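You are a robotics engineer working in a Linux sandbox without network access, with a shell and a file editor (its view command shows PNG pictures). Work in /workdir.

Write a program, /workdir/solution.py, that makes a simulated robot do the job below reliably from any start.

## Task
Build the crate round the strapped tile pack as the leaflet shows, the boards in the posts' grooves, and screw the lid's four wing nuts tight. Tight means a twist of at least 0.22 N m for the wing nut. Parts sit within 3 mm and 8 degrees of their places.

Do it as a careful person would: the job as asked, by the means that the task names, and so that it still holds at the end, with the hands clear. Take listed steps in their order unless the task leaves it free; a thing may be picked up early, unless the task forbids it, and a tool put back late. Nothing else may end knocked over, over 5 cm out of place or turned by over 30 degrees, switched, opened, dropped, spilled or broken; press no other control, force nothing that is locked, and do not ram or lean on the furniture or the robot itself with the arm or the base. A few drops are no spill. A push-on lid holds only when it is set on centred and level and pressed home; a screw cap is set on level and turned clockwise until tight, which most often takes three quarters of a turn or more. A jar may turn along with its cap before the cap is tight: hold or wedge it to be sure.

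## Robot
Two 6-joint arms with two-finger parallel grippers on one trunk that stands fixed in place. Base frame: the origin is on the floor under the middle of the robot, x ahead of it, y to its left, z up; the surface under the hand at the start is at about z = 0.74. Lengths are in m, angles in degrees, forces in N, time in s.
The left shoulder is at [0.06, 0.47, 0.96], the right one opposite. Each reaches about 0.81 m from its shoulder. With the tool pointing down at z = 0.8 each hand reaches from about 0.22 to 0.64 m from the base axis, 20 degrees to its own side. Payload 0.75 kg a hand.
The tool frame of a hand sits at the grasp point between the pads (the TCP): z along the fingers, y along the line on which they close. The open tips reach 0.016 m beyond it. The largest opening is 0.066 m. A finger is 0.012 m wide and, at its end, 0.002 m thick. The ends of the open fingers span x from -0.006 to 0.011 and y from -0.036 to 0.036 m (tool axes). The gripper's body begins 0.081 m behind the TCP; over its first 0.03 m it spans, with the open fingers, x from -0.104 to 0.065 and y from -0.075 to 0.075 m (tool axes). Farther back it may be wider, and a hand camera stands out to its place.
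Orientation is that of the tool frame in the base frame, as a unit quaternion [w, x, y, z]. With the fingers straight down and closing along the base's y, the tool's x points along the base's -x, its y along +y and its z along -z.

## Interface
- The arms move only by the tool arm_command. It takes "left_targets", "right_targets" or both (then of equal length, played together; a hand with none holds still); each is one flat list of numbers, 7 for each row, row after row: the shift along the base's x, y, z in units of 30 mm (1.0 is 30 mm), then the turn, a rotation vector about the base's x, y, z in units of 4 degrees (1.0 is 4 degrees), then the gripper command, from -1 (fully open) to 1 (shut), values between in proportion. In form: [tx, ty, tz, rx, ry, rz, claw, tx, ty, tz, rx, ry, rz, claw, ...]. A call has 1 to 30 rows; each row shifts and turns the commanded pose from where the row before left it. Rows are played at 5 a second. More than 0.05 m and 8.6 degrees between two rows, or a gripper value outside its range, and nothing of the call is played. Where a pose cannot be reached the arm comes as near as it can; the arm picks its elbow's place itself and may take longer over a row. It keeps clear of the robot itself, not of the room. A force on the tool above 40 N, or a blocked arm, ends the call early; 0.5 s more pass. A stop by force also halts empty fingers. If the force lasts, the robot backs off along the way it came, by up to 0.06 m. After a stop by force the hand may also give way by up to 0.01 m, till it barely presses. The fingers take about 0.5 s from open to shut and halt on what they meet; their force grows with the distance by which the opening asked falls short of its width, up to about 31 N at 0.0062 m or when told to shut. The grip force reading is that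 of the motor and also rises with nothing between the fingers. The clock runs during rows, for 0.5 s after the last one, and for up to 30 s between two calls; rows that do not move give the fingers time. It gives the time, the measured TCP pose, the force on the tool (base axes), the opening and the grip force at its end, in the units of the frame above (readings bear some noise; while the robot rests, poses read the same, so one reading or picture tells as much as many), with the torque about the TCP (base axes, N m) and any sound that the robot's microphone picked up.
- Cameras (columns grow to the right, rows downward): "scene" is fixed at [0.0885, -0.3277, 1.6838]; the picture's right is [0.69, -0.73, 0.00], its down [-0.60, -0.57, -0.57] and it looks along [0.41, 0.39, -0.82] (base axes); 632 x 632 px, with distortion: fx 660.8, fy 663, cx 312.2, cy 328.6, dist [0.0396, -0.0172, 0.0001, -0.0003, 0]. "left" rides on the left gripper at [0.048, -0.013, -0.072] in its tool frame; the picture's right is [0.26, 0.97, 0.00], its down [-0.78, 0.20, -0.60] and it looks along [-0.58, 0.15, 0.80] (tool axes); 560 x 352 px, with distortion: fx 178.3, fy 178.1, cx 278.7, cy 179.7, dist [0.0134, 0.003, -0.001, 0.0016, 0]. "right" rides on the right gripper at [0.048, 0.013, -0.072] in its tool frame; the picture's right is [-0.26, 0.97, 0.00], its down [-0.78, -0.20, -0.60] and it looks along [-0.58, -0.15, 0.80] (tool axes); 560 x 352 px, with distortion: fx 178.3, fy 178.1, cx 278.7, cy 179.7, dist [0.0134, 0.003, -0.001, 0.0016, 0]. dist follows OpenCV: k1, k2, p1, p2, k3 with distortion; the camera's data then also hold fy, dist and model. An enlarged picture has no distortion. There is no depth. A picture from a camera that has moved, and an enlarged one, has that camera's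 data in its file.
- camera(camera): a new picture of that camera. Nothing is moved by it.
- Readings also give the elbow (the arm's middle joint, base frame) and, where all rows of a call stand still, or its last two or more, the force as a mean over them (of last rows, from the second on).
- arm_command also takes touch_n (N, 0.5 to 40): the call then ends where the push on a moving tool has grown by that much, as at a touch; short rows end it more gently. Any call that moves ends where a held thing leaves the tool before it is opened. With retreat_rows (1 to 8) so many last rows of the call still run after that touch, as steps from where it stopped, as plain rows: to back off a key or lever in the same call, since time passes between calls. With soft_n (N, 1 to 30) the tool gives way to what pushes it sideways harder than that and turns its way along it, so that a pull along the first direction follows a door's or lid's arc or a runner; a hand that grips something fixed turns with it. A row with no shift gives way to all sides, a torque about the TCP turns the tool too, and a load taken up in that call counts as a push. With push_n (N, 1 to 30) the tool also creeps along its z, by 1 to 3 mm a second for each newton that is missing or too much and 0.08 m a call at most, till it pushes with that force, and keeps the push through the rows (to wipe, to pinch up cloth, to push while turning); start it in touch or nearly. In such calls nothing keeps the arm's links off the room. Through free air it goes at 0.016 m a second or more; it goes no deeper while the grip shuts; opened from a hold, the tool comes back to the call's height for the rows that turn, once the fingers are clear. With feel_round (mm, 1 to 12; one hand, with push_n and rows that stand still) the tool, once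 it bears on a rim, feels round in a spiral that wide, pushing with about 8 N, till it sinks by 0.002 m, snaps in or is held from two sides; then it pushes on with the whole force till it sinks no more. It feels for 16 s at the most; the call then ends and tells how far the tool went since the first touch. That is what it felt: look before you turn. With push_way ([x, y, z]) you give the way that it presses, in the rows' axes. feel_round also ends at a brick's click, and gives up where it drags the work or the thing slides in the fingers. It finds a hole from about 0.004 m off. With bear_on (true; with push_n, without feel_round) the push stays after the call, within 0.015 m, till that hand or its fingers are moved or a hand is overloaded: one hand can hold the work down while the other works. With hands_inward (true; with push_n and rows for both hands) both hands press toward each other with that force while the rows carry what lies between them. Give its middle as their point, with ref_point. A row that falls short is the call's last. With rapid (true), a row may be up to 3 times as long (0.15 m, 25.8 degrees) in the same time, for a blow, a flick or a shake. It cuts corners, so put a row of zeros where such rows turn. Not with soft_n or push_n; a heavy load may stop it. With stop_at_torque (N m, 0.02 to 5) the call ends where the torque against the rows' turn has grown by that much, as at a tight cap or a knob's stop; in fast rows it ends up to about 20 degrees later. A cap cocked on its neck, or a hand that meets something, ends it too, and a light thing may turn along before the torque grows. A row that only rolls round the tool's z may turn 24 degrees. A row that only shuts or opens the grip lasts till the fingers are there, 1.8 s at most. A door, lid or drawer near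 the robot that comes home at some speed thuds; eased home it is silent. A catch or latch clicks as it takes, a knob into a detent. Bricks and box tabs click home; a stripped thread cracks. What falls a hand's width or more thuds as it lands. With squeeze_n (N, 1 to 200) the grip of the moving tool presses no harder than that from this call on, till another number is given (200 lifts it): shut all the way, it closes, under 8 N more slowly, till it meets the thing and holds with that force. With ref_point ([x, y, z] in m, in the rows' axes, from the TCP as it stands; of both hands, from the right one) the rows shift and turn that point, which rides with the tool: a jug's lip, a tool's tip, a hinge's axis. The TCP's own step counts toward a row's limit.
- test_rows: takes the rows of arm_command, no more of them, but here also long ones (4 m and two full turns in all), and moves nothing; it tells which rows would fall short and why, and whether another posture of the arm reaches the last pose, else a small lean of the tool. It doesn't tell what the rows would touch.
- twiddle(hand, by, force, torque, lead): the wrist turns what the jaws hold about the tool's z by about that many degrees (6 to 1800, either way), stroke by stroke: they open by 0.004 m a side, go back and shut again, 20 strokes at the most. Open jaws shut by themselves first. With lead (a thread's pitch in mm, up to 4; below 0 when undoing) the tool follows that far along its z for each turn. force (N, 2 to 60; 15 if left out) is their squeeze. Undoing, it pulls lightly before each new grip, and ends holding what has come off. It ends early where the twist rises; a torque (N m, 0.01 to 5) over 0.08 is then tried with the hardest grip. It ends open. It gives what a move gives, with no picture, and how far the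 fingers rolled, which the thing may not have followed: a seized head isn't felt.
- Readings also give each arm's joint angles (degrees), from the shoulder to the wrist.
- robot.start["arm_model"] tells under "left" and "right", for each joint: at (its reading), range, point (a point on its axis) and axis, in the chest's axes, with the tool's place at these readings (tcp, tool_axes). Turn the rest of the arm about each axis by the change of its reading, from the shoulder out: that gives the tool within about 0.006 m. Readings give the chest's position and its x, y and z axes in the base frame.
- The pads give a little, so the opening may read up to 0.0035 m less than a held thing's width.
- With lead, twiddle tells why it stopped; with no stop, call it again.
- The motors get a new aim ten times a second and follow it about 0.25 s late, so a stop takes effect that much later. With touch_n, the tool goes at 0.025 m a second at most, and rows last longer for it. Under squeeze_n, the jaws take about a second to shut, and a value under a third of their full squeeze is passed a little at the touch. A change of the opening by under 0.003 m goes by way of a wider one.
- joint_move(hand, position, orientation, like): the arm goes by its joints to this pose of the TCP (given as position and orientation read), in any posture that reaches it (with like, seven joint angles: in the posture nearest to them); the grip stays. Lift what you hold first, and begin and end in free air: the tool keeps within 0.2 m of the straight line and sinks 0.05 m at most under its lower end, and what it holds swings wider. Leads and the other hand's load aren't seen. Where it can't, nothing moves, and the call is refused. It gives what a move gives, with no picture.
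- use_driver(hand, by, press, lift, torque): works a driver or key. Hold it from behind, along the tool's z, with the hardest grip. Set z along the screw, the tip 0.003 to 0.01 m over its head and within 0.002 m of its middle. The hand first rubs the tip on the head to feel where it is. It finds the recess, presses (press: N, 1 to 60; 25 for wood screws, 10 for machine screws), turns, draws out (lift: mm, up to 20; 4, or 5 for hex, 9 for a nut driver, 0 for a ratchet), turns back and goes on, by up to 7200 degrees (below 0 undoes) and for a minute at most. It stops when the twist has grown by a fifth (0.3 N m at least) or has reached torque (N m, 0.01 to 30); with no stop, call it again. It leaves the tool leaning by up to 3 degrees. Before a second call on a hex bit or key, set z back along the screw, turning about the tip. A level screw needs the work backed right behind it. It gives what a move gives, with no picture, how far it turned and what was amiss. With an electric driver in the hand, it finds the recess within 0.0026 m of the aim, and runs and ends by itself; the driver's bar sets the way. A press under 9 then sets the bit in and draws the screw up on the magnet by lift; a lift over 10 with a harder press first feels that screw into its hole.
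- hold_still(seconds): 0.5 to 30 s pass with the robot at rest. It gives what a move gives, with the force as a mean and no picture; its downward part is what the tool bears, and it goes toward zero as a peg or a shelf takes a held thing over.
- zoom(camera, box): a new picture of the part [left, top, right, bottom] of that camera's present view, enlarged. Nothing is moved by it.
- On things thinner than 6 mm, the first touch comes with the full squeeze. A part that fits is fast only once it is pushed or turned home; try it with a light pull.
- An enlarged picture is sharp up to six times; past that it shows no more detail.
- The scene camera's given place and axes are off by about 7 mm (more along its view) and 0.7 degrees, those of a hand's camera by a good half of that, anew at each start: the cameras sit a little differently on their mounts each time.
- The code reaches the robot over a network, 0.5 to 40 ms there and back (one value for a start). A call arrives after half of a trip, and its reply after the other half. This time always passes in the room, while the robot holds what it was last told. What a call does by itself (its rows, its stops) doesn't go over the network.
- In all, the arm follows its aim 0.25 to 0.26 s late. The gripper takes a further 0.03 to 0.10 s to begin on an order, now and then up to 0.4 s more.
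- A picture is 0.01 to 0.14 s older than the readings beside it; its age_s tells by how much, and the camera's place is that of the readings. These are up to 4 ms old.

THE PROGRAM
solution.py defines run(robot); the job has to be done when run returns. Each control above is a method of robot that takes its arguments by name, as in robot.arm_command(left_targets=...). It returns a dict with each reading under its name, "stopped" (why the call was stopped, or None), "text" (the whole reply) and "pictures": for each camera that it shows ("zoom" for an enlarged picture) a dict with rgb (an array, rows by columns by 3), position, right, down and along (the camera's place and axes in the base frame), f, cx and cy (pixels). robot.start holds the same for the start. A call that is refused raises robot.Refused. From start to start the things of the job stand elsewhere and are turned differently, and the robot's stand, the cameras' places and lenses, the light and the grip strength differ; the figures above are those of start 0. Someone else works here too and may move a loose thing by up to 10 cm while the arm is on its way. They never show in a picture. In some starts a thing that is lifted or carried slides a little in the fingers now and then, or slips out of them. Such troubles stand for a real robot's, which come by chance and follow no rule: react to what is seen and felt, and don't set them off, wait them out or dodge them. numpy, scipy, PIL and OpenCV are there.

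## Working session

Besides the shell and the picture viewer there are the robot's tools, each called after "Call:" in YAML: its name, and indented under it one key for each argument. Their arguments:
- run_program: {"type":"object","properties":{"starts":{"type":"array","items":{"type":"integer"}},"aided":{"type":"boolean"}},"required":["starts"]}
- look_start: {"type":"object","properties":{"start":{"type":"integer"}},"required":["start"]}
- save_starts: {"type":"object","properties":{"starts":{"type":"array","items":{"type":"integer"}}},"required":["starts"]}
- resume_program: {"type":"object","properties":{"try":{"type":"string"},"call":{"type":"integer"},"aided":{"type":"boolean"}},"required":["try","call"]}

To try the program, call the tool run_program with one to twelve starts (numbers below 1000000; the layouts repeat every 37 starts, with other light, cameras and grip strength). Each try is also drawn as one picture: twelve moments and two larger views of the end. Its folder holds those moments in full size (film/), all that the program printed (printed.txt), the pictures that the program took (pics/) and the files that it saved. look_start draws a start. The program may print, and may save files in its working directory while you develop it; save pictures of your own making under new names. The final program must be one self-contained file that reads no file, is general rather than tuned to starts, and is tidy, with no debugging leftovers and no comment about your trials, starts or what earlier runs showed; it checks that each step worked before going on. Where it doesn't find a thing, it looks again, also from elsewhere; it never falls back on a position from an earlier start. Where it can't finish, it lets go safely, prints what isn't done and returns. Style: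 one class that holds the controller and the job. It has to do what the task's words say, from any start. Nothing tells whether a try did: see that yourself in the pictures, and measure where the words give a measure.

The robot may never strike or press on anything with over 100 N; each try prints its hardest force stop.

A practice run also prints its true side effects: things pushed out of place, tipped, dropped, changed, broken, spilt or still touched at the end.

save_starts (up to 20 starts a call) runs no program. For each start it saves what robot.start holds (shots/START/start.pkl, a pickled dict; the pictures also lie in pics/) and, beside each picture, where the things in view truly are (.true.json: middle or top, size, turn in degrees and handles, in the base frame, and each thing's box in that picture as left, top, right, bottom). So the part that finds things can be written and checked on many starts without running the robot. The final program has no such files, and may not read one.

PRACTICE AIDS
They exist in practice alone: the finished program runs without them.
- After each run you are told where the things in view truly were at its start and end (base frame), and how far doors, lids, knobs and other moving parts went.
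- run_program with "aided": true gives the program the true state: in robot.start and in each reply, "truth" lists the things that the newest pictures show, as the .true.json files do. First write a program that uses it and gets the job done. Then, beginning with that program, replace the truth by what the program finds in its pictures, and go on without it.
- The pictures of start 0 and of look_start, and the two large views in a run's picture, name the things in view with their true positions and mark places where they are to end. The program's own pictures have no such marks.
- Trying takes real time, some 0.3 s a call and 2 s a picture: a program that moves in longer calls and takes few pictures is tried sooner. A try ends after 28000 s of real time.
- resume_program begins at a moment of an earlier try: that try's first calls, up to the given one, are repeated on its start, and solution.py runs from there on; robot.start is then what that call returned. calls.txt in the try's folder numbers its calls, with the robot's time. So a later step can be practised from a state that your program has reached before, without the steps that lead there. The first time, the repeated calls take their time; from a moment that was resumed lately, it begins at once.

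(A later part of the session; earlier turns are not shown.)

```bash
cd /workdir; cat src/d_room.py src/e_control.py
```

```text
# ---------------------------------------------------------------- room to move, holds and seats

MAP_CORNER, MAP_SIZE = np.array([0.0, -0.9]), (1100, 1800)
TIGHT, ROOMY, WIDE = (2, 1.5), (4, 2), (16, 18)
HAND_BALLS = np.array([(0, -30, -20), (0, 30, -20), (0, -50, -85), (0, 50, -85), (40, 0, -85), (-85, 0, -118),
                       (-10, 0, -130), (-10, 0, -190)]) * MM
PAD = np.array([2, 0, 8]) * MM
RELEASE = 7 * MM
STROKE = np.array([-75, 145]) * DEG
TWIST = 0.31
WING_LAG = 55 * DEG
QUICK_STROKES = 9
CAMERA_DOUBT = spread_of(2, 2, 0.4, 0.4)


def height_map(things, margins):
    """The height of what stands on each square millimetre of the table, grown sideways and upward by the margins."""
    heights, pieces = np.full(MAP_SIZE, TABLE, np.float32), []
    for thing in things:
        pieces += [(apply(thing.T, box_corners(box[:3], box[3:])), margins[0]) for box in thing.shape.solids]
        pieces += [(apply(thing.T, [(x, y, z1)] * 2), margins[0] + r / MM) for x, y, _, z1, r in thing.shape.rods]
    for corners, margin in sorted(pieces, key=lambda piece: piece[0][:, 2].max()):
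        hull = cv2.convexHull(np.round((corners[:, :2] - MAP_CORNER) / MM).astype(np.int32)[:, ::-1].copy())
        cv2.fillConvexPoly(heights, hull, float(corners[:, 2].max()))
        cv2.polylines(heights, [hull], True, float(corners[:, 2].max()), int(2 * margin))
    return heights + margins[1] * MM


def room_map(things, front):
    """How far each square millimetre of the table is from the things and from the line x = front."""
    free = height_map(things, (1, 0)) < TABLE + MM
    free[:int((front - MAP_CORNER[0]) / MM)] = False
    return cv2.distanceTransform(free.astype(np.uint8), cv2.DIST_L2, 5) * MM


def looked_up(chart, points):
    cells = np.clip(np.round((points[..., :2] - MAP_CORNER) / MM).astype(int), 0, np.array(MAP_SIZE) - 1)
    return chart[cells[..., 0], cells[..., 1]]


def rise_to_clear(heights, points):
    """How far the points have to rise to be above the map; less than zero where they are."""
    return float((looked_up(heights, points) - points[:, 2]).max())


def spread_on_table(places, points):
    """Where points lie that ride on things at the given places (x, y, yaw)."""
    x, y, yaw = np.moveaxis(places, -1, 0)[..., None]
    c, s = np.cos(yaw), np.sin(yaw)
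    return np.stack([x + c * points[:, 0] - s * points[:, 1], y + s * points[:, 0] + c * points[:, 1]], axis=-1)


def footprint(shape, spacing=0.016):
    """Points all over the patch of table that a shape covers."""
    return np.array(list(itertools.product(*(np.linspace(low, high, int((high - low) / spacing) + 2)
                                             for low, high in zip(shape.low[:2], shape.high[:2])))))


def cheapest_paths(tolls, start):
    """Costs from the start to all cells of a grid with a toll for each cell, and the cell before each on the way."""
    cells, links = np.arange(tolls.size).reshape(tolls.shape), []
    for step in list(itertools.product((-1, 0, 1), repeat=tolls.ndim))[:3 ** tolls.ndim // 2]:
        a, b = (cells[tuple(slice(max(way * d, 0), n + min(way * d, 0)) for d, n in zip(step, tolls.shape))].ravel() for way in (1, -1))
        costs = (tolls.flat[a] + tolls.flat[b]) / 2 * np.linalg.norm(step)
        links.append(np.array([costs, a, b])[:, costs < np.inf])
    costs, a, b = np.hstack(links)
    graph = coo_matrix((costs, (a.astype(int), b.astype(int))), (tolls.size,) * 2)
    return csgraph.dijkstra(graph, directed=False, indices=start, return_predecessors=True)


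def without(things, *left_out):
    return [thing for thing in things if not any(thing is other for other in left_out)]


def built_on(T, parts):
    """Seated parts as things, for a base that has the pose T."""
    return [Record(shape=part.shape, T=T @ part.seat, spread=spread_of(2, 1, 0.5, 2)) for part in parts]


def arm_points(stand, q, gap, load=None):
    """Points on the gripper, on the underside of the forearm, and on a load that is given in the tool's axes."""
    T, elbow, wrist, axes = arm_chain(stand, q)
    forearm = np.linspace(wrist, elbow, 12)[:, None] + np.outer([-0.03, 0, 0.03], axes[1]) - 0.04 * UP
    points = gripper_shape(round(gap / MM)).points
    return np.vstack([apply(T, points if load is None else np.vstack([points, load])), forearm.reshape(-1, 3)])


def arm_balls(stand, q):
    """Middles of balls, 4 cm in radius, that cover an arm from the elbow on."""
    T, elbow, wrist, _ = arm_chain(stand, q)
    return np.vstack([apply(T, HAND_BALLS), np.linspace(wrist, elbow, 6)])


def room_between(balls, others):
    return np.linalg.norm(balls[:, None] - others, axis=2).min() - 0.08


def make_holds(places, headings, width, opening, heavy=False):
    """Ways to hold a part: the tool's pose in the part's axes, leaning about the line on which the fingers close."""
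    return [Record(G=pointing(np.array(place) * MM, heading * DEG, tilt * DEG) @ pose(-PAD), width=width * MM,
                   opening=opening * MM, tilt=tilt, heavy=heavy, square=None,
                   cost=abs(tilt) / 30 + (tilt / 45) ** 2 + (abs(place[0]) + place[2] - places[0][2]) / 25 + 0.3 * (tilt < 0))
            for place in places for heading in headings for tilt in range(-60, 61, 10)]


def aslant(hold, angle):
    """A hold that leans sideways by some degrees, for a part that is too far for the square one."""
    G = raised(hold.G @ pose(PAD, rotation([angle * DEG, 0, 0])) @ pose(-PAD), min(abs(angle) * 0.3, 4) * MM)
    return Record(G=G, width=hold.width, opening=hold.opening + abs(angle) * 0.35 * MM, tilt=hold.tilt, heavy=hold.heavy,
                  square=hold, cost=hold.cost + abs(angle) / 4)


HOLDS = {
    "pack": make_holds([(0, 0, 82)], (0, 180), 23.5, 42, heavy=True),
    "post": make_holds([(0, 0, 72), (0, 0, 87)], (0, 90, 180, 270), 30, 46),
    "long board": make_holds([(x, 0, 41) for x in (-40, -20, 0, 20, 40)], (0, 180), 8, 24),
    "short board": make_holds([(x, 0, 41) for x in (-24, -12, 0, 12, 24)], (0, 180), 8, 24),
    "lid": make_holds([(0, 0, 22)], (0, 180), 21.6, 40),
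    "nut": (make_holds([(0, -1, 13)], [90], 38, 52) + make_holds([(0, 1, 13)], [270], 38, 52)
            + make_holds([(-15.5, 0, 16.5), (15.5, 0, 16.5)], (0, 180), 4.2, 26)),
}
CORNERS = [(-75, -55), (75, -55), (75, 55), (-75, 55)]
ROD_HOLDS = [Record(G=pointing(np.array([*corner, 130]) * MM, heading * DEG, tilt * DEG) @ pose(-PAD), width=7.4 * MM,
                    opening=28 * MM, heavy=False, square=None, cost=tilt / 60, corner=(corner[0] * MM, corner[1] * MM))
             for corner in CORNERS for heading in range(0, 360, 20) for tilt in range(0, 61, 15)]


FEET = {name: np.array(points) * MM for name, points in {
    "pack": [(-49, 0, 0), (49, 0, 0)], "post": [(0, 0, 0)], "long board": [(-64, 0, 0), (64, 0, 0)],
    "short board": [(-44, 0, 0), (44, 0, 0)], "lid": [(-75, -55, 0), (75, -55, 0), (75, 55, 0), (-75, 55, 0)], "nut": [(0, 0, 0)]}.items()}


def easiest_first(ways):
    return sorted((way for way in ways if way.cost < np.inf), key=lambda way: way.cost)


def stretch_cost(elbow):
    """How awkward an arm is whose elbow is bent no more than that."""
    return np.maximum(0.0, 55 - elbow / DEG) / 15 + (np.maximum(0.0, 44 - elbow / DEG) / 4) ** 2


def least_costs(ways, poses):
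    """For each pose of a part and each way of holding it, a cost that it cannot be cheaper than."""
    costs = []
    for way in ways:
        wrist = (way.hold.square or way.hold).G @ [0, 0, -HAND_LENGTH, 1]
        spans = np.linalg.norm((poses @ wrist)[:, :3] + 0.045 * UP - way.arm.stand[:3, 3], axis=1)
        elbows = ARM_BEND + np.arccos(np.clip((spans ** 2 - UPPER_ARM ** 2 - FOREARM ** 2) / (2 * UPPER_ARM * FOREARM), -1, 1))
        costs.append(way.cost + (way.hold.square or way.hold).cost + np.where(elbows > JOINT_LOW[2], stretch_cost(elbows), np.inf))
    return np.array(costs).T


def clearing(part, hold):
    """How far above a hold the tool has its fingertips well clear of the part's top."""
    return apply(part.T, part.shape.corners)[:, 2].max() - apply(part.T @ hold.G, PAD)[2] + 0.017


def gripping(arm, hold):
    return arm.gap > 1.2 * MM and abs(arm.gap - hold.width + MM) < 3.5 * MM


def burdened(arm):
    return arm.held is not None and arm.hold.heavy


def centred(grip, hold):
    """A part's pose in the tool's axes, once the closing fingers have squared it up between them."""
    normal = grip[:3, :3] @ hold.G[:3, 1]
    squared = pose(PAD) @ pose(R=rotation(np.cross(normal, [0, 1, 0]))) @ pose(-PAD) @ grip
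    return pose([0, -apply(squared, hold.G[:3, 3])[1], 0]) @ squared


def make_seat(kind, place, yaws, mouth, play, hover=18, fall=0, bite=2.5):
    """A part's place in the crate, in mm.

    mouth is the height at which the part begins to be guided, bite how far below that it surely is, play how far off it
    may come to the mouth, and fall how far it may slide down by itself.
    """
    return Record(kind=kind, poses=[pose(np.array(place) * MM, turn_z(yaw * DEG)) for yaw in yaws],
                  mouth=mouth * MM, play=play * MM, hover=hover * MM, fall=fall * MM, bite=bite * MM)


STEPS = [
    ("the tile pack", [make_seat("pack", (0, 0, 28), (0, 180), 44, 1.3)]),
    ("the posts", [make_seat("post", (*corner, 28), [90 * k], 151, 0.9) for k, corner in enumerate(CORNERS)]),
    *((name, [make_seat("short board", (x, 0, z), (90, 270), 132, 1.0, 30, 55) for x in (-75, 75)]
       + [make_seat("long board", (0, y, z), (0, 180), 132, 1.0, 30, 55) for y in (-55, 55)])
      for name, z in (("the lower boards", 28), ("the upper boards", 80))),
    ("the lid", [make_seat("lid", (0, 0, 132), (0, 180), 151, 1.0)]),
    ("the wing nuts", [make_seat("nut", (*corner, 140), range(0, 360, 15), 151, 0.8, bite=1.3) for corner in CORNERS]),
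]


# ---------------------------------------------------------------- the controller and the job

class CrateBuilder:
    """Controls the two arms and builds the crate. Poses are true ones in the base frame, unless named as read.

    A step that goes wrong raises RuntimeError; the job then looks again and takes the step anew.
    """

    def __init__(self, robot):
        self.robot = robot
        self.arms = []
        for hand in HANDS:
            read = reading_pose(robot.start, hand)
            mount = inverse(read) @ picture_pose(robot.start["pictures"][hand])
            self.arms.append(Record(hand=hand, side=np.sign(SHOULDER[hand][1]), stand=pose(SHOULDER[hand]),
                                    offsets=np.zeros(6), stated_mount=mount, mount=mount, aim=read, aim_known=False,
                                    trim=np.zeros(6), claw=-1.0, held=None, grip=None, hold=None))
        self.arms[0].other, self.arms[1].other = self.arms[::-1]
        self.lenses = robot.start["pictures"]
        self.sightings = []
        self.base = Record(kind="base", shape=BASE, T=None)
        self.front = None
        self.lost = None
        self.slack = None
        self.seated = []
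        self.loose = []
        self.fixtures = [Record(shape=PLATE, T=pose())]
        self.note(robot.start)

    # ------------------------------------------------------------ readings and plain motion

    def note(self, reply):
        """Takes in the readings of a reply."""
        for arm in self.arms:
            arm.read = reading_joints(reply, arm.hand)
            arm.gap = reply[arm.hand + "_finger_gap"]
            arm.twist = -self.tool(arm)[:3, 2] @ reply[arm.hand + "_ft_torque"]
        return reply

    @staticmethod
    def joints(arm):
        return arm.read + arm.offsets

    def tool(self, arm):
        return tool_at(arm.stand, self.joints(arm))

    def send(self, moves, turn_limit=8.4 * DEG, **options):
        """Plays lists of aims, in read poses, for one or both arms, and returns why the robot stopped, if it did."""
        arms = [arm for arm, _ in moves]
        last, steps = [arm.aim for arm in arms], []
        for k in range(max(len(aims) for _, aims in moves)):
            goals = [aims[min(k, len(aims) - 1)] for _, aims in moves]
            distance, angle = np.max([apart(a, b) for a, b in zip(last, goals)], axis=0)
            parts = int(max(distance / 0.049, angle / turn_limit)) + 1
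            steps += [[between(a, b, (i + 1) / parts) for a, b in zip(last, goals)] for i in range(parts)]
            last = goals
        for first in range(0, len(steps), 30):
            targets = {arm.hand + "_targets": [] for arm in arms}
            for step in steps[first:first + 30]:
                for arm, T in zip(arms, step):
                    turn = rotation_vector(T[:3, :3] @ arm.aim[:3, :3].T)
                    targets[arm.hand + "_targets"] += np.r_[(T - arm.aim)[:3, 3] / 0.03, turn / (4 * DEG), arm.claw].tolist()
                    arm.aim = T
            stopped = self.note(self.robot.arm_command(**targets, **options))["stopped"]
            if stopped:
                self.trace("stopped", stopped)
                for arm in arms:
                    arm.aim, arm.aim_known = self.aim_for(arm, self.joints(arm), 0), False
                return stopped
        return None

    @staticmethod
    def aim_for(arm, q, ways):
        """The aim that brings the joints to q when each comes there the given way."""
        sag, play = sag_and_play(q)
        return tool_at(pose(SHOULDER[arm.hand]), q - arm.offsets + arm.trim + sag + ways * play)

    def renew_aim(self, arm):
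        """Sets the robot's aim outright, in free air, so that it is known again. Where that is refused, the estimate stays."""
        aim = self.aim_for(arm, self.joints(arm), 0)
        turn = rotation_vector(aim[:3, :3])
        half = np.linalg.norm(turn) / 2
        with contextlib.suppress(self.robot.Refused):
            self.note(self.robot.joint_move(hand=arm.hand, position=aim[:3, 3].tolist(),
                                            orientation=np.r_[np.cos(half), unit(turn) * np.sin(half)].tolist(),
                                            like=np.insert(arm.read * JOINT_SIGNS[arm.hand] / DEG, 2, 0).tolist()))
            arm.aim, arm.aim_known = aim, True

    def follow(self, *paths, learn=0.5, **options):
        """Moves arms along paths of joint angles, with the aim led ahead against friction."""
        moves = []
        for arm, path in paths:
            path = np.vstack([self.joints(arm), path])
            steps = np.diff(path, axis=0)
            ways = np.sign(steps) * (np.abs(steps).sum(0) > 0.05 * DEG)
            for k in range(1, len(ways)):
                ways[k] = np.where(ways[k] == 0, ways[k - 1], ways[k])
            moves.append((arm, [self.aim_for(arm, q, way) for q, way in zip(path, np.vstack([ways[:1], ways]))]))
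        stopped = self.send(moves, **options)
        for arm, path in paths:
            if not stopped and arm.aim_known:
                arm.trim += learn * np.clip(path[-1] - self.joints(arm), -2 * DEG, 2 * DEG)
        return stopped

    def straight_path(self, arm, goal, step=0.025, start=None):
        start = self.tool(arm) if start is None else start
        distance, angle = apart(start, goal)
        count = int(np.ceil(max(distance / step, angle / (6.5 * DEG), 1e-3)))
        return [joints_for(arm.stand, between(start, goal, (k + 1) / count)) for k in range(count)]

    @staticmethod
    def joint_path(arm, start, goal, step):
        poses = [tool_at(arm.stand, q) for q in np.linspace(start, goal, 9)]
        distance, angle = np.max([apart(a, b) for a, b in zip(poses, poses[1:])], axis=0) * 8
        return list(np.linspace(start, goal, int(np.ceil(max(distance, angle * 0.32, abs(goal - start)[2] * 0.25) / step)) + 1)[1:])

    def slide(self, arm, goal, step=0.004, learn=0.0):
        """Moves the tool straight to a near goal; returns how far above it the tool has stayed."""
        self.follow((arm, self.straight_path(arm, goal, step)), learn=learn)
        return (self.tool(arm) - goal)[2, 3]

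    def come_over(self, arm, goal, points=((0, 0, 0),), tolerance=0.6 * MM, tries=10):
        """Comes down on the goal in free air, again and again, until the tool's points are on their plumb lines.

        Each time every joint first backs off through its play, so that it answers to a small correction.
        """
        distance, angle = apart(self.tool(arm), goal)
        if distance > 0.015 or angle > 2 * DEG:
            self.slide(arm, raised(goal, 0.009), 0.012, 0.8)
        trim, misses = arm.trim.copy(), 0
        for attempt in range(tries):
            stop = raised(goal, 0.003 * (attempt == 0 and distance > 0.008))
            q = joints_for(arm.stand, stop)
            way = q - joints_for(arm.stand, raised(stop, 0.005))
            ways = np.where(np.abs(way) > 0.02 * DEG, np.sign(way), 1)
            way = ways * np.maximum(np.abs(way), 0.12 * DEG)
            cycle = ((1, -1), (1.6, -1.1), (1.6, -1.1), (1.6, 0.8), (0.8, 1), (0, 1))
            stopped = self.send([(arm, [self.aim_for(arm, q - back * way, lead * ways) for back, lead in cycle])])
            errors, allowed = apply(goal, points) - apply(self.tool(arm), points), tolerance * (1 + attempt / tries)
            misses += bool(stopped) or np.abs(errors).max() > 0.012
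            if misses > 3:
                arm.trim = trim
                raise RuntimeError("the %s arm has met something" % arm.hand)
            if stopped:
                self.renew_aim(arm)
                continue
            arm.trim += np.clip(q - self.joints(arm), -2 * DEG, 2 * DEG) * max(0.35, 1 / (1 + attempt))
            self.trace("over", errors, pose_change(inverse(goal) @ self.tool(arm))[3:])
            if np.hypot(*errors.T[:2]).max() < allowed and np.abs(errors[:, 2]).max() < 1.5 * MM + allowed:
                return

    def set_gap(self, arm, gap, **options):
        arm.claw = claw_for(gap)
        self.send([(arm, [arm.aim])], **options)

    def roll(self, arm, angle, step=8 * DEG, **options):
        """Turns the tool about its own axis; returns why the robot stopped, if it did."""
        step = step if arm.aim_known else min(step, 8 * DEG)
        angles = np.linspace(0, angle, int(abs(angle) / step) + 2)[1:]
        return self.send([(arm, [arm.aim @ pose(R=turn_z(a)) for a in angles])], 23 * DEG, **options)

    # ------------------------------------------------------------ moving among the things on the table

    def things(self, *left_out):
        """All that is known to stand on the table, but for the given things and those in a hand."""
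        crate = [] if self.base.T is None else [self.base, *built_on(self.base.T, self.seated)]
        return without(crate + self.fixtures + self.loose, *left_out, *(arm.held for arm in self.arms))

    @staticmethod
    def reach(arm, T):
        q = joints_for(arm.stand, T)
        return q if within_reach(q) else None

    @staticmethod
    def load_points(arm):
        return None if arm.held is None else apply(arm.grip, arm.held.shape.points)

    def lifted(self, arm, q, height):
        """Joint angles that have the tool that much higher: straight up while the elbow stays bent, then by the shoulder."""
        T = tool_at(arm.stand, q)
        for straight in np.linspace(height, 0, 7):
            higher = self.reach(arm, raised(T, straight)) if straight else q.copy()
            if higher is not None and (higher[2] > BENT or not straight):
                higher[1] -= (height - straight) / max(np.hypot(*(T - arm.stand)[:2, 3]), 0.2)
                return higher

    def rise(self, arm):
        """Goes straight up until the hand and its load are well above all that stands near."""
        points = arm_points(arm.stand, self.joints(arm), arm.gap, self.load_points(arm))
        height = rise_to_clear(height_map(self.things(), WIDE), points)
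        if height > 0:
            self.follow((arm, [self.lifted(arm, self.joints(arm), h) for h in np.linspace(0, height + 0.004, int(height / 0.012) + 3)[1:]]),
                        learn=0)

    def route(self, arm, end, heights):
        """Joint angles by way of which the arm gets past the other arm and over the things, and down to the end; or None."""
        start, load = self.joints(arm), self.load_points(arm)
        others = arm_balls(arm.other.stand, self.joints(arm.other))
        ends = [(q, arm_points(arm.stand, q, arm.gap, load)) for q in (start, end)]
        near = apart(tool_at(arm.stand, start), tool_at(arm.stand, end))[0] < 0.06
        for level in [0] * int(near) + list(np.arange(0.86, 1.1, 0.03)):
            rises = [max(0, level - points[:, 2].min(), rise_to_clear(heights, points)) for _, points in ends]
            high = [self.lifted(arm, q, rise) for (q, _), rise in zip(ends, rises)]
            across = self.joint_path(arm, *high, 0.014)
            if (all(rise_to_clear(heights, arm_points(arm.stand, q, arm.gap, load)) < (-0.02 if level else 0.004) for q in across)
                    and all(room_between(arm_balls(arm.stand, q), others) > 0.01 for q in [*across, end])):
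                return [start, *high, *(self.lifted(arm, end, h) for h in np.arange(rises[1] - 0.04, 0.01, -0.04)), end]
        return None

    def travel(self, arm, goal, other_yields=True):
        """Takes the tool to a goal in free air. The joints' friction can set off the force stop; it then goes on more slowly."""
        for step in (0.018, 0.014, 0.01, 0.01, 0.01) if burdened(arm) else (0.028 if arm.held else 0.04, 0.018, 0.012):
            self.rise(arm)
            if not arm.aim_known:
                self.renew_aim(arm)
            end, heights = joints_for(arm.stand, goal), height_map(self.things(), WIDE)
            corners = self.route(arm, end, heights)
            if corners is None and other_yields:
                self.park(arm.other)
                corners = self.route(arm, end, heights)
            if corners is None:
                raise RuntimeError("no free way for the %s arm" % arm.hand)
            legs = [self.joint_path(arm, a, b, step) for a, b in zip(corners, corners[1:])]
            path = [q for leg in legs if leg for q in leg + leg[-1:]]
            if not path or not self.follow((arm, path)):
                return
        raise RuntimeError("the %s arm was stopped on its way" % arm.hand)

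    @staticmethod
    def parking_pose(arm):
        return pointing([0.3, 0.5 * arm.side, 1.08], 7 * DEG * arm.side, 0)

    def parked(self, arm):
        return apart(self.tool(arm), self.parking_pose(arm))[0] < 0.05

    def park(self, arm):
        if not self.parked(arm):
            self.travel(arm, self.parking_pose(arm))
```

```bash
cd /workdir; sed -n 1,75p src/c_vision.py; cat src/f_look.py
```

```text
# ---------------------------------------------------------------- fitting shapes to pictures

def make_view(picture, camera, screens=(), doubt=None):
    """An undistorted picture with its gradients, the camera's pose and its doubt, and the things that hide parts of it."""
    lab = cv2.cvtColor(picture["rgb"].astype(np.float32) / 255, cv2.COLOR_RGB2Lab)
    gx, gy = gradients(lab)
    return Record(rgb=picture["rgb"], lab=lab, gx=gx, gy=gy, camera=camera, doubt=doubt, screens=list(screens),
                  focal=picture["f"], middle=np.array([picture["cx"], picture["cy"]]), size=np.array(lab.shape[1::-1]))


def gradients(lab):
    smooth = cv2.GaussianBlur(lab, (0, 0), 0.6)
    return cv2.Sobel(smooth, -1, 1, 0, scale=1 / 8), cv2.Sobel(smooth, -1, 0, 1, scale=1 / 8)


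def pixels(view, points):
    """Pixels of points that are given in the camera's axes."""
    return view.middle + view.focal * points[..., :2] / np.maximum(points[..., 2:], 1e-3)


def blocked(points, eye, solids, shrink):
    """Which sight lines from the eye to the points pass through one of the boxes."""
    ray = points - eye
    ray[np.abs(ray) < 1e-9] = 1e-9
    t0 = (solids[None, :, :3] + shrink - eye) / ray[:, None]
    t1 = (solids[None, :, 3:] - shrink - eye) / ray[:, None]
    near, far = np.minimum(t0, t1).max(2), np.maximum(t0, t1).min(2)
    return ((near < far) & (near < 1) & (near > 0)).any(1)


def outline(shape, eye):
    """Edge points and directions of a shape, with the flanks of its cylinders as seen from the eye."""
    points, tangents = [shape.points], [shape.tangents]
    for x, y, z0, z1, radius in shape.rods:
        way = eye[:2] - [x, y]
        flank = np.arccos(min(radius / np.hypot(*way), 1))
        heights = np.arange(z1 - MM, z0, -2.5 * MM)
        for a in np.arctan2(way[1], way[0]) + np.array([-flank, flank]):
            points.append(np.c_[np.tile([x + radius * np.cos(a), y + radius * np.sin(a)], (len(heights), 1)), heights])
            tangents.append(np.tile(UP, (len(heights), 1)))
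    return np.vstack(points), np.vstack(tangents)


def seen_edges(view, shape, T, others=()):
    """The edge points of a shape at T that the view shows: their places, pixels and normals in the picture."""
    M = inverse(view.camera) @ T
    eye = inverse(M)[:3, 3]
    points, tangents = outline(shape, eye)
    local = apply(M, points)
    uv = pixels(view, local)
    along = pixels(view, local + tangents @ M[:3, :3].T * 1e-4) - uv
    length = np.linalg.norm(along, axis=1) + 1e-12
    keep = (local[:, 2] > 0.01) & (uv > 2).all(1) & (uv < view.size - 3).all(1)
    keep &= length * local[:, 2] > 0.15e-4 * view.focal
    keep[keep] = ~blocked(points[keep], eye, shape.solids, 0.15 * MM)
    for other in itertools.chain(view.screens, others):
        N = inverse(other.T) @ T
        start, end = apply(N, eye), apply(N, shape.centre)
        share = np.clip((other.shape.centre - start) @ (end - start) / ((end - start) @ (end - start)), 0, 1)
        if np.linalg.norm(start + share * (end - start) - other.shape.centre) < other.shape.radius + shape.radius:
            keep[keep] = ~blocked(apply(N, points[keep]), start, other.shape.solids, 0.0)
    normals = np.c_[-along[:, 1], along[:, 0]] / length[:, None]
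    return Record(points=points[keep], local=local[keep], uv=uv[keep], normals=normals[keep], R=M[:3, :3])


def edge_peaks(view, seen, reach):
    """Offsets and strengths of the picture's edges along the normals of the seen points."""
    steps = np.arange(-reach - 1, reach + 2)
    grid = (seen.uv[:, None] + seen.normals[:, None] * steps[None, :, None]).astype(np.float32)
    gx, gy = (cv2.remap(g, grid, None, cv2.INTER_LINEAR) for g in (view.gx, view.gy))
    nx, ny = seen.normals[:, 0, None, None], seen.normals[:, 1, None, None]
    across, along = np.linalg.norm(gx * nx + gy * ny, axis=2), np.linalg.norm(gy * nx - gx * ny, axis=2)
    before, here, after = across[:, :-2], across[:, 1:-1], across[:, 2:]

    # ------------------------------------------------------------ cameras and calibration

    def camera(self, arm):
        return self.tool(arm) @ arm.mount

    def screens(self):
        """The grippers, which hide parts of every picture."""
        return [Record(shape=gripper_shape(round(arm.gap / MM)), T=self.tool(arm)) for arm in self.arms]

    def snap(self, arm, points, margin=0.01, most=4.0, doubt=None):
        """A picture that covers the points, enlarged up to so many times, from an arm's camera or else the scene camera."""
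        name = arm.hand if arm else "scene"
        lens = self.lenses[name]
        camera = self.camera(arm) if arm else picture_pose(lens)
        size, local = np.array(lens["rgb"].shape[1::-1]), apply(inverse(camera), points)
        depth = np.maximum(local[:, 2:], 0.02)
        low = np.clip(((local[:, :2] - margin) / depth).min(0) * lens["f"] + [lens["cx"], lens["cy"]], 0, size)
        high = np.clip(((local[:, :2] + margin) / depth).max(0) * lens["f"] + [lens["cx"], lens["cy"]], 0, size)
        half = size * np.clip(((high - low) / size).max(), 1 / most, 1) / 2
        middle = np.clip((low + high) / 2, half, size - half)
        box = [int(v) for v in np.round(np.r_[middle - half, middle + half])]
        return make_view(self.robot.zoom(camera=name, box=box)["pictures"]["zoom"], camera, self.screens(), doubt)

    @staticmethod
    def viewpoint(arm, eye, target, roll=0.0, off_axis=12 * DEG, aside=0.0):
        """Tool pose that has the camera at the eye and the target in the part of its picture above the fingers."""
        way = unit(np.asarray(target, float) - eye)
        outward = np.asarray(eye)[:2] - arm.stand[:2, 3]
        level = turn_z(np.arctan2(outward[1], outward[0]) + np.pi / 2)[:, 0]
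        side = unit(level - way * (level @ way))
        R = np.array([np.cross(side, way), side, way]).T @ turn_z(roll) @ rotation([aside, 0, 0]) @ turn_y(off_axis)
        return pose(eye - R @ arm.mount[:3, 3], R)

    def look_down(self, arm, place, radius, height=0.38, swing=0.0):
        """A picture of a round patch of the table, from as nearly above it as the arm reaches, or from one side."""
        target = np.r_[place[:2], TABLE + 0.03]
        outward = unit((target - arm.stand[:3, 3]) * [1, 1, 0])
        for back in np.arange(0, 0.6, 0.02):
            eye = target + UP * height - back * outward + swing * np.cross(UP, outward)
            goal = self.viewpoint(arm, eye, target, off_axis=9 * DEG)
            q = self.reach(arm, goal)
            if q is not None and q[2] > BENT and abs(goal[1, 3]) < 0.56:
                self.travel(arm, goal)
                return self.snap(arm, target + radius * np.array([turn_z(k * np.pi / 4)[0] for k in range(8)]), 0)
        return None

    def scan_for_base(self):
        """Finds the base roughly, with the scene camera or else with those of the hands."""
        area, kind = np.array([[0.2, -0.35], [0.8, 0.35]]), KINDS["base"]
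        views = (self.look_down(arm, (x, y), 0.24, 0.42) for x in (0.48, 0.36, 0.6) for y in (0.04, -0.08, 0.16) for arm in self.arms)
        for view in filter(None, itertools.chain([self.snap(None, box_corners((0.17, -0.3, TABLE), (0.75, 0.3, 0.8)))], views)):
            for fit in find_parts(view, kind, 1, area, slack=5):
                if fit.score > kind.least:
                    self.base.T = levelled(fit.T)
                    return
        raise RuntimeError("the crate's base is not to be seen")

    def sight_base(self, arm, margin):
        """Finds the base in a picture of the hand's camera and keeps the sighting for the calibration."""
        view = self.snap(arm, apply(self.base.T, BASE.corners), margin, 6)
        radius = int(view.focal * 1.5 * margin / np.linalg.norm((view.camera - self.base.T)[:3, 3])) + 5
        fits = [fit_shape([view], BASE, T, spread_of(20, 20, 6, 6), (9, 5, 2.5, 1.2, 0.6))
                for T in slid_poses(view, BASE, self.base.T, radius)]
        best = max(fits, key=lambda fit: fit.score, default=None)
        self.trace("sight", view, best)
        if best is None or best.score < 0.48 or best.count < 300:
            return False
        doubt = np.linalg.inv(best.information) * 4 + np.diag(spread_of(0.2, 0.2, 0.04, 0.04)) ** 2
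        self.sightings.append(Record(arm=arm, read=arm.read, M=inverse(view.camera) @ best.T,
                                     weight=np.linalg.cholesky(np.linalg.inv(doubt)).T))
        return True

    def calibrate(self):
        """Fits each arm's joint offsets, camera mount and stand, and the base's place, to the sightings of the base.

        Returns how far each sighting is from agreeing, in its own standard deviations.
        """
        middle = pose(BASE.centre)
        own_spread = np.r_[np.full(6, 2.5 * DEG), spread_of(3, 6, 0.35, 0.35), spread_of(3, 2, 0.35, 0.01)]
        spread = np.r_[own_spread, own_spread, 0.05, 0.05, 0.2]

        def settings(x, arm):
            own = x[:18] if arm is self.arms[0] else x[18:36]
            return own[:6], arm.stated_mount @ small_pose(own[6:12]), pose(SHOULDER[arm.hand]) @ small_pose(own[12:])

        def base_at(x):
            return self.base.T @ pose([*x[36:38], 0], turn_z(x[38]))

        def misfit(x):
            errors, T = [], base_at(x) @ middle
            for sighting in self.sightings:
                offsets, mount, stand = settings(x, sighting.arm)
                seen = tool_at(stand, sighting.read + offsets) @ mount @ sighting.M @ middle
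                errors.append(sighting.weight @ pose_change(inverse(seen) @ T))
            return np.array(errors)

        x = np.zeros(len(spread))
        for round_ in range(6):
            errors = misfit(x)
            trust = 1 / np.sqrt(1 + (errors ** 2).sum(1, keepdims=True) / 30) if round_ > 1 else 1
            J = np.array([((misfit(x + step) - errors) * trust).ravel() for step in np.eye(len(x)) * 1e-6]).T / 1e-6
            x -= np.linalg.solve(J.T @ J + np.diag(spread ** -2), J.T @ (errors * trust).ravel() + x / spread ** 2)
        errors = np.linalg.norm(misfit(x), axis=1)
        for arm in self.arms:
            arm.offsets, arm.mount, arm.stand = settings(x, arm)
        self.base.T = base_at(x)
        return errors

    def learn_arms(self):
        """Looks at the base from many postures of each arm, to learn where its camera and fingers truly are."""
        postures = [(0, 0.36, 1.17, 0), (-22, 0.3, 1.22, 35), (-20, 0.45, 1.1, 75), (0, 0.24, 1.08, 30), (22, 0.32, 1.2, -20),
                    (18, 0.44, 1.09, -70), (0, 0.41, 1.21, -45), (0, 0.46, 1.08, 5), (-28, 0.38, 1.08, -15), (26, 0.38, 1.07, 40)]
        self.sightings = []
        for arm in self.arms:
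            found = 0
            for swing, radius, height, roll in postures:
                way = self.base.T[:2, 3] - arm.stand[:2, 3]
                eye = np.r_[arm.stand[:2, 3] + radius * turn_z(arm.side * swing * DEG)[:2, :2] @ unit(way), height]
                goal = self.viewpoint(arm, eye, self.base.T[:3, 3] + 0.05 * UP, arm.side * roll * DEG, 18 * DEG)
                if self.reach(arm, goal) is not None:
                    self.travel(arm, goal)
                    if self.sight_base(arm, 0.05 if found < 2 else 0.02):
                        found += 1
                        errors = self.calibrate()
            self.park(arm)
            self.trace("calibrated", arm, found, errors)
            if found < 5 or np.sort(errors)[-2] > 8:
                raise RuntimeError("the %s arm's sightings of the base do not agree" % arm.hand)

    # ------------------------------------------------------------ finding the parts

    def missing(self, name):
        return KINDS[name].number - sum(part.kind == name for part in self.loose + self.seated)

    def all_found(self):
        return not any(map(self.missing, HOLDS))

    def take_stock(self, arm, place, radius=0.15, height=0.38, swing=0.0):
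        """Looks at a patch of the table, and adds the missing parts that an enlarged picture bears out."""
        view = None if self.all_found() else self.look_down(arm, place, radius, height, swing)
        for name in filter(self.missing, HOLDS if view else ()):
            kind = KINDS[name]
            guesses = find_parts(view, kind, self.missing(name) + 1, WORK_AREA, [thing for thing in self.things() if thing.shape is not RACK])
            for guess in itertools.takewhile(lambda _: self.missing(name), guesses):
                close, others = self.snap(arm, apply(guess.T, kind.shape.corners), 0.01, 6), self.things() + without(guesses, guess)
                fit = closest_fit(close, kind, [guess.T], others, (2, 1, 0.5))
                self.trace("stock", name, guess, close, fit, others)
                if fit.score > kind.least and fit.weakest > 0.18 and fit.count > 0.2 * len(kind.shape.points):
                    self.loose.append(Record(kind=name, shape=fit.shape, T=levelled(fit.T, kind.foot), score=fit.score))
                    if kind.foot:
                        self.fixtures.append(Record(shape=RACK, T=levelled(fit.T)))

    def survey(self):
        """Looks the table over, again from other sides while parts are missing."""
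        if len(self.fixtures) == 1:
            view = self.snap(None, box_corners((0.55, -0.35, TABLE), (1.0, 0.45, 1.0)))
            leaflets = find_parts(view, KINDS["leaflet"], 1, np.array([[0.45, -0.4], [1.0, 0.45]]), slack=3)
            self.fixtures += [Record(shape=fit.shape, T=levelled(fit.T)) for fit in leaflets]
        places = ((0.54, 0.26), (0.35, 0.24), (0.3, 0.04), (0.5, 0.04), (0.7, 0.2), (0.7, 0.44), (0.5, 0.48), (0.3, 0.44), (0.42, 0.64))
        for (height, swing, shift), arm in itertools.product(((0.38, 0, 0), (0.33, 0.08, 0.07), (0.33, -0.08, -0.07)), self.arms):
            for x, y in places:
                self.take_stock(arm, (x, (y + shift) * arm.side), 0.15, height, swing)
            self.park(arm)
        if not self.all_found():
            raise RuntimeError("not all parts are to be seen: " + ", ".join(filter(self.missing, HOLDS)))

    def find_front(self):
        """Finds the table's front edge: the first long straight edge between the parts and the robot."""
        view = self.look_down(self.arms[0], (0.3, 0.0), 0.17)
        self.front = min(apply(thing.T, thing.shape.corners)[:, 0].min() for thing in [self.base, *self.loose])
        strip = from_above(view, view.lab, TABLE, np.array([0.15, -0.1]), 2 * MM, (int((self.front - 0.15) / (2 * MM)), 100))
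        edges = np.flatnonzero(np.median(np.linalg.norm(gradients(strip)[0], axis=2), axis=0) > 1.5)
        if len(edges):
            self.front = 0.15 + 2 * MM * edges[-1]
        self.trace("front", self.front)

    def find_crate(self):
        """Finds the crate, as far as it is built, after it has been pushed or moved."""
        kind = make_kind(self.crate_shape(self.seated), 1, 180, 2.5, 0.33, heading=yaw_of(self.base.T))
        place = self.base.T[:2, 3]
        for swing, arm in itertools.product((0, 0.08, -0.08), self.arms[::1 if place[1] > 0 else -1]):
            view = None if arm.held else self.look_down(arm, place, 0.22, 0.45, swing)
            for fit in find_parts(view, kind, 1, place + [[-0.13], [0.13]], slack=2) if view else ():
                self.trace("refit", view, self.base, fit, ())
                if fit.score > kind.least:
                    self.base.T, self.lost = levelled(fit.T), None
                    return
        raise RuntimeError("the crate is not to be seen")

    def search(self):
        """Looks for what was lost round the place where it was last seen, then all over the table."""
        for swing in (0, 0.08, -0.08):
            self.take_stock(self.arms[int(self.lost.T[1, 3] < 0)], self.lost.T[:2, 3], 0.18, 0.38, swing)
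        if not self.all_found():
            self.survey()
        self.lost = None

    def trace(self, *what):
        pass
```

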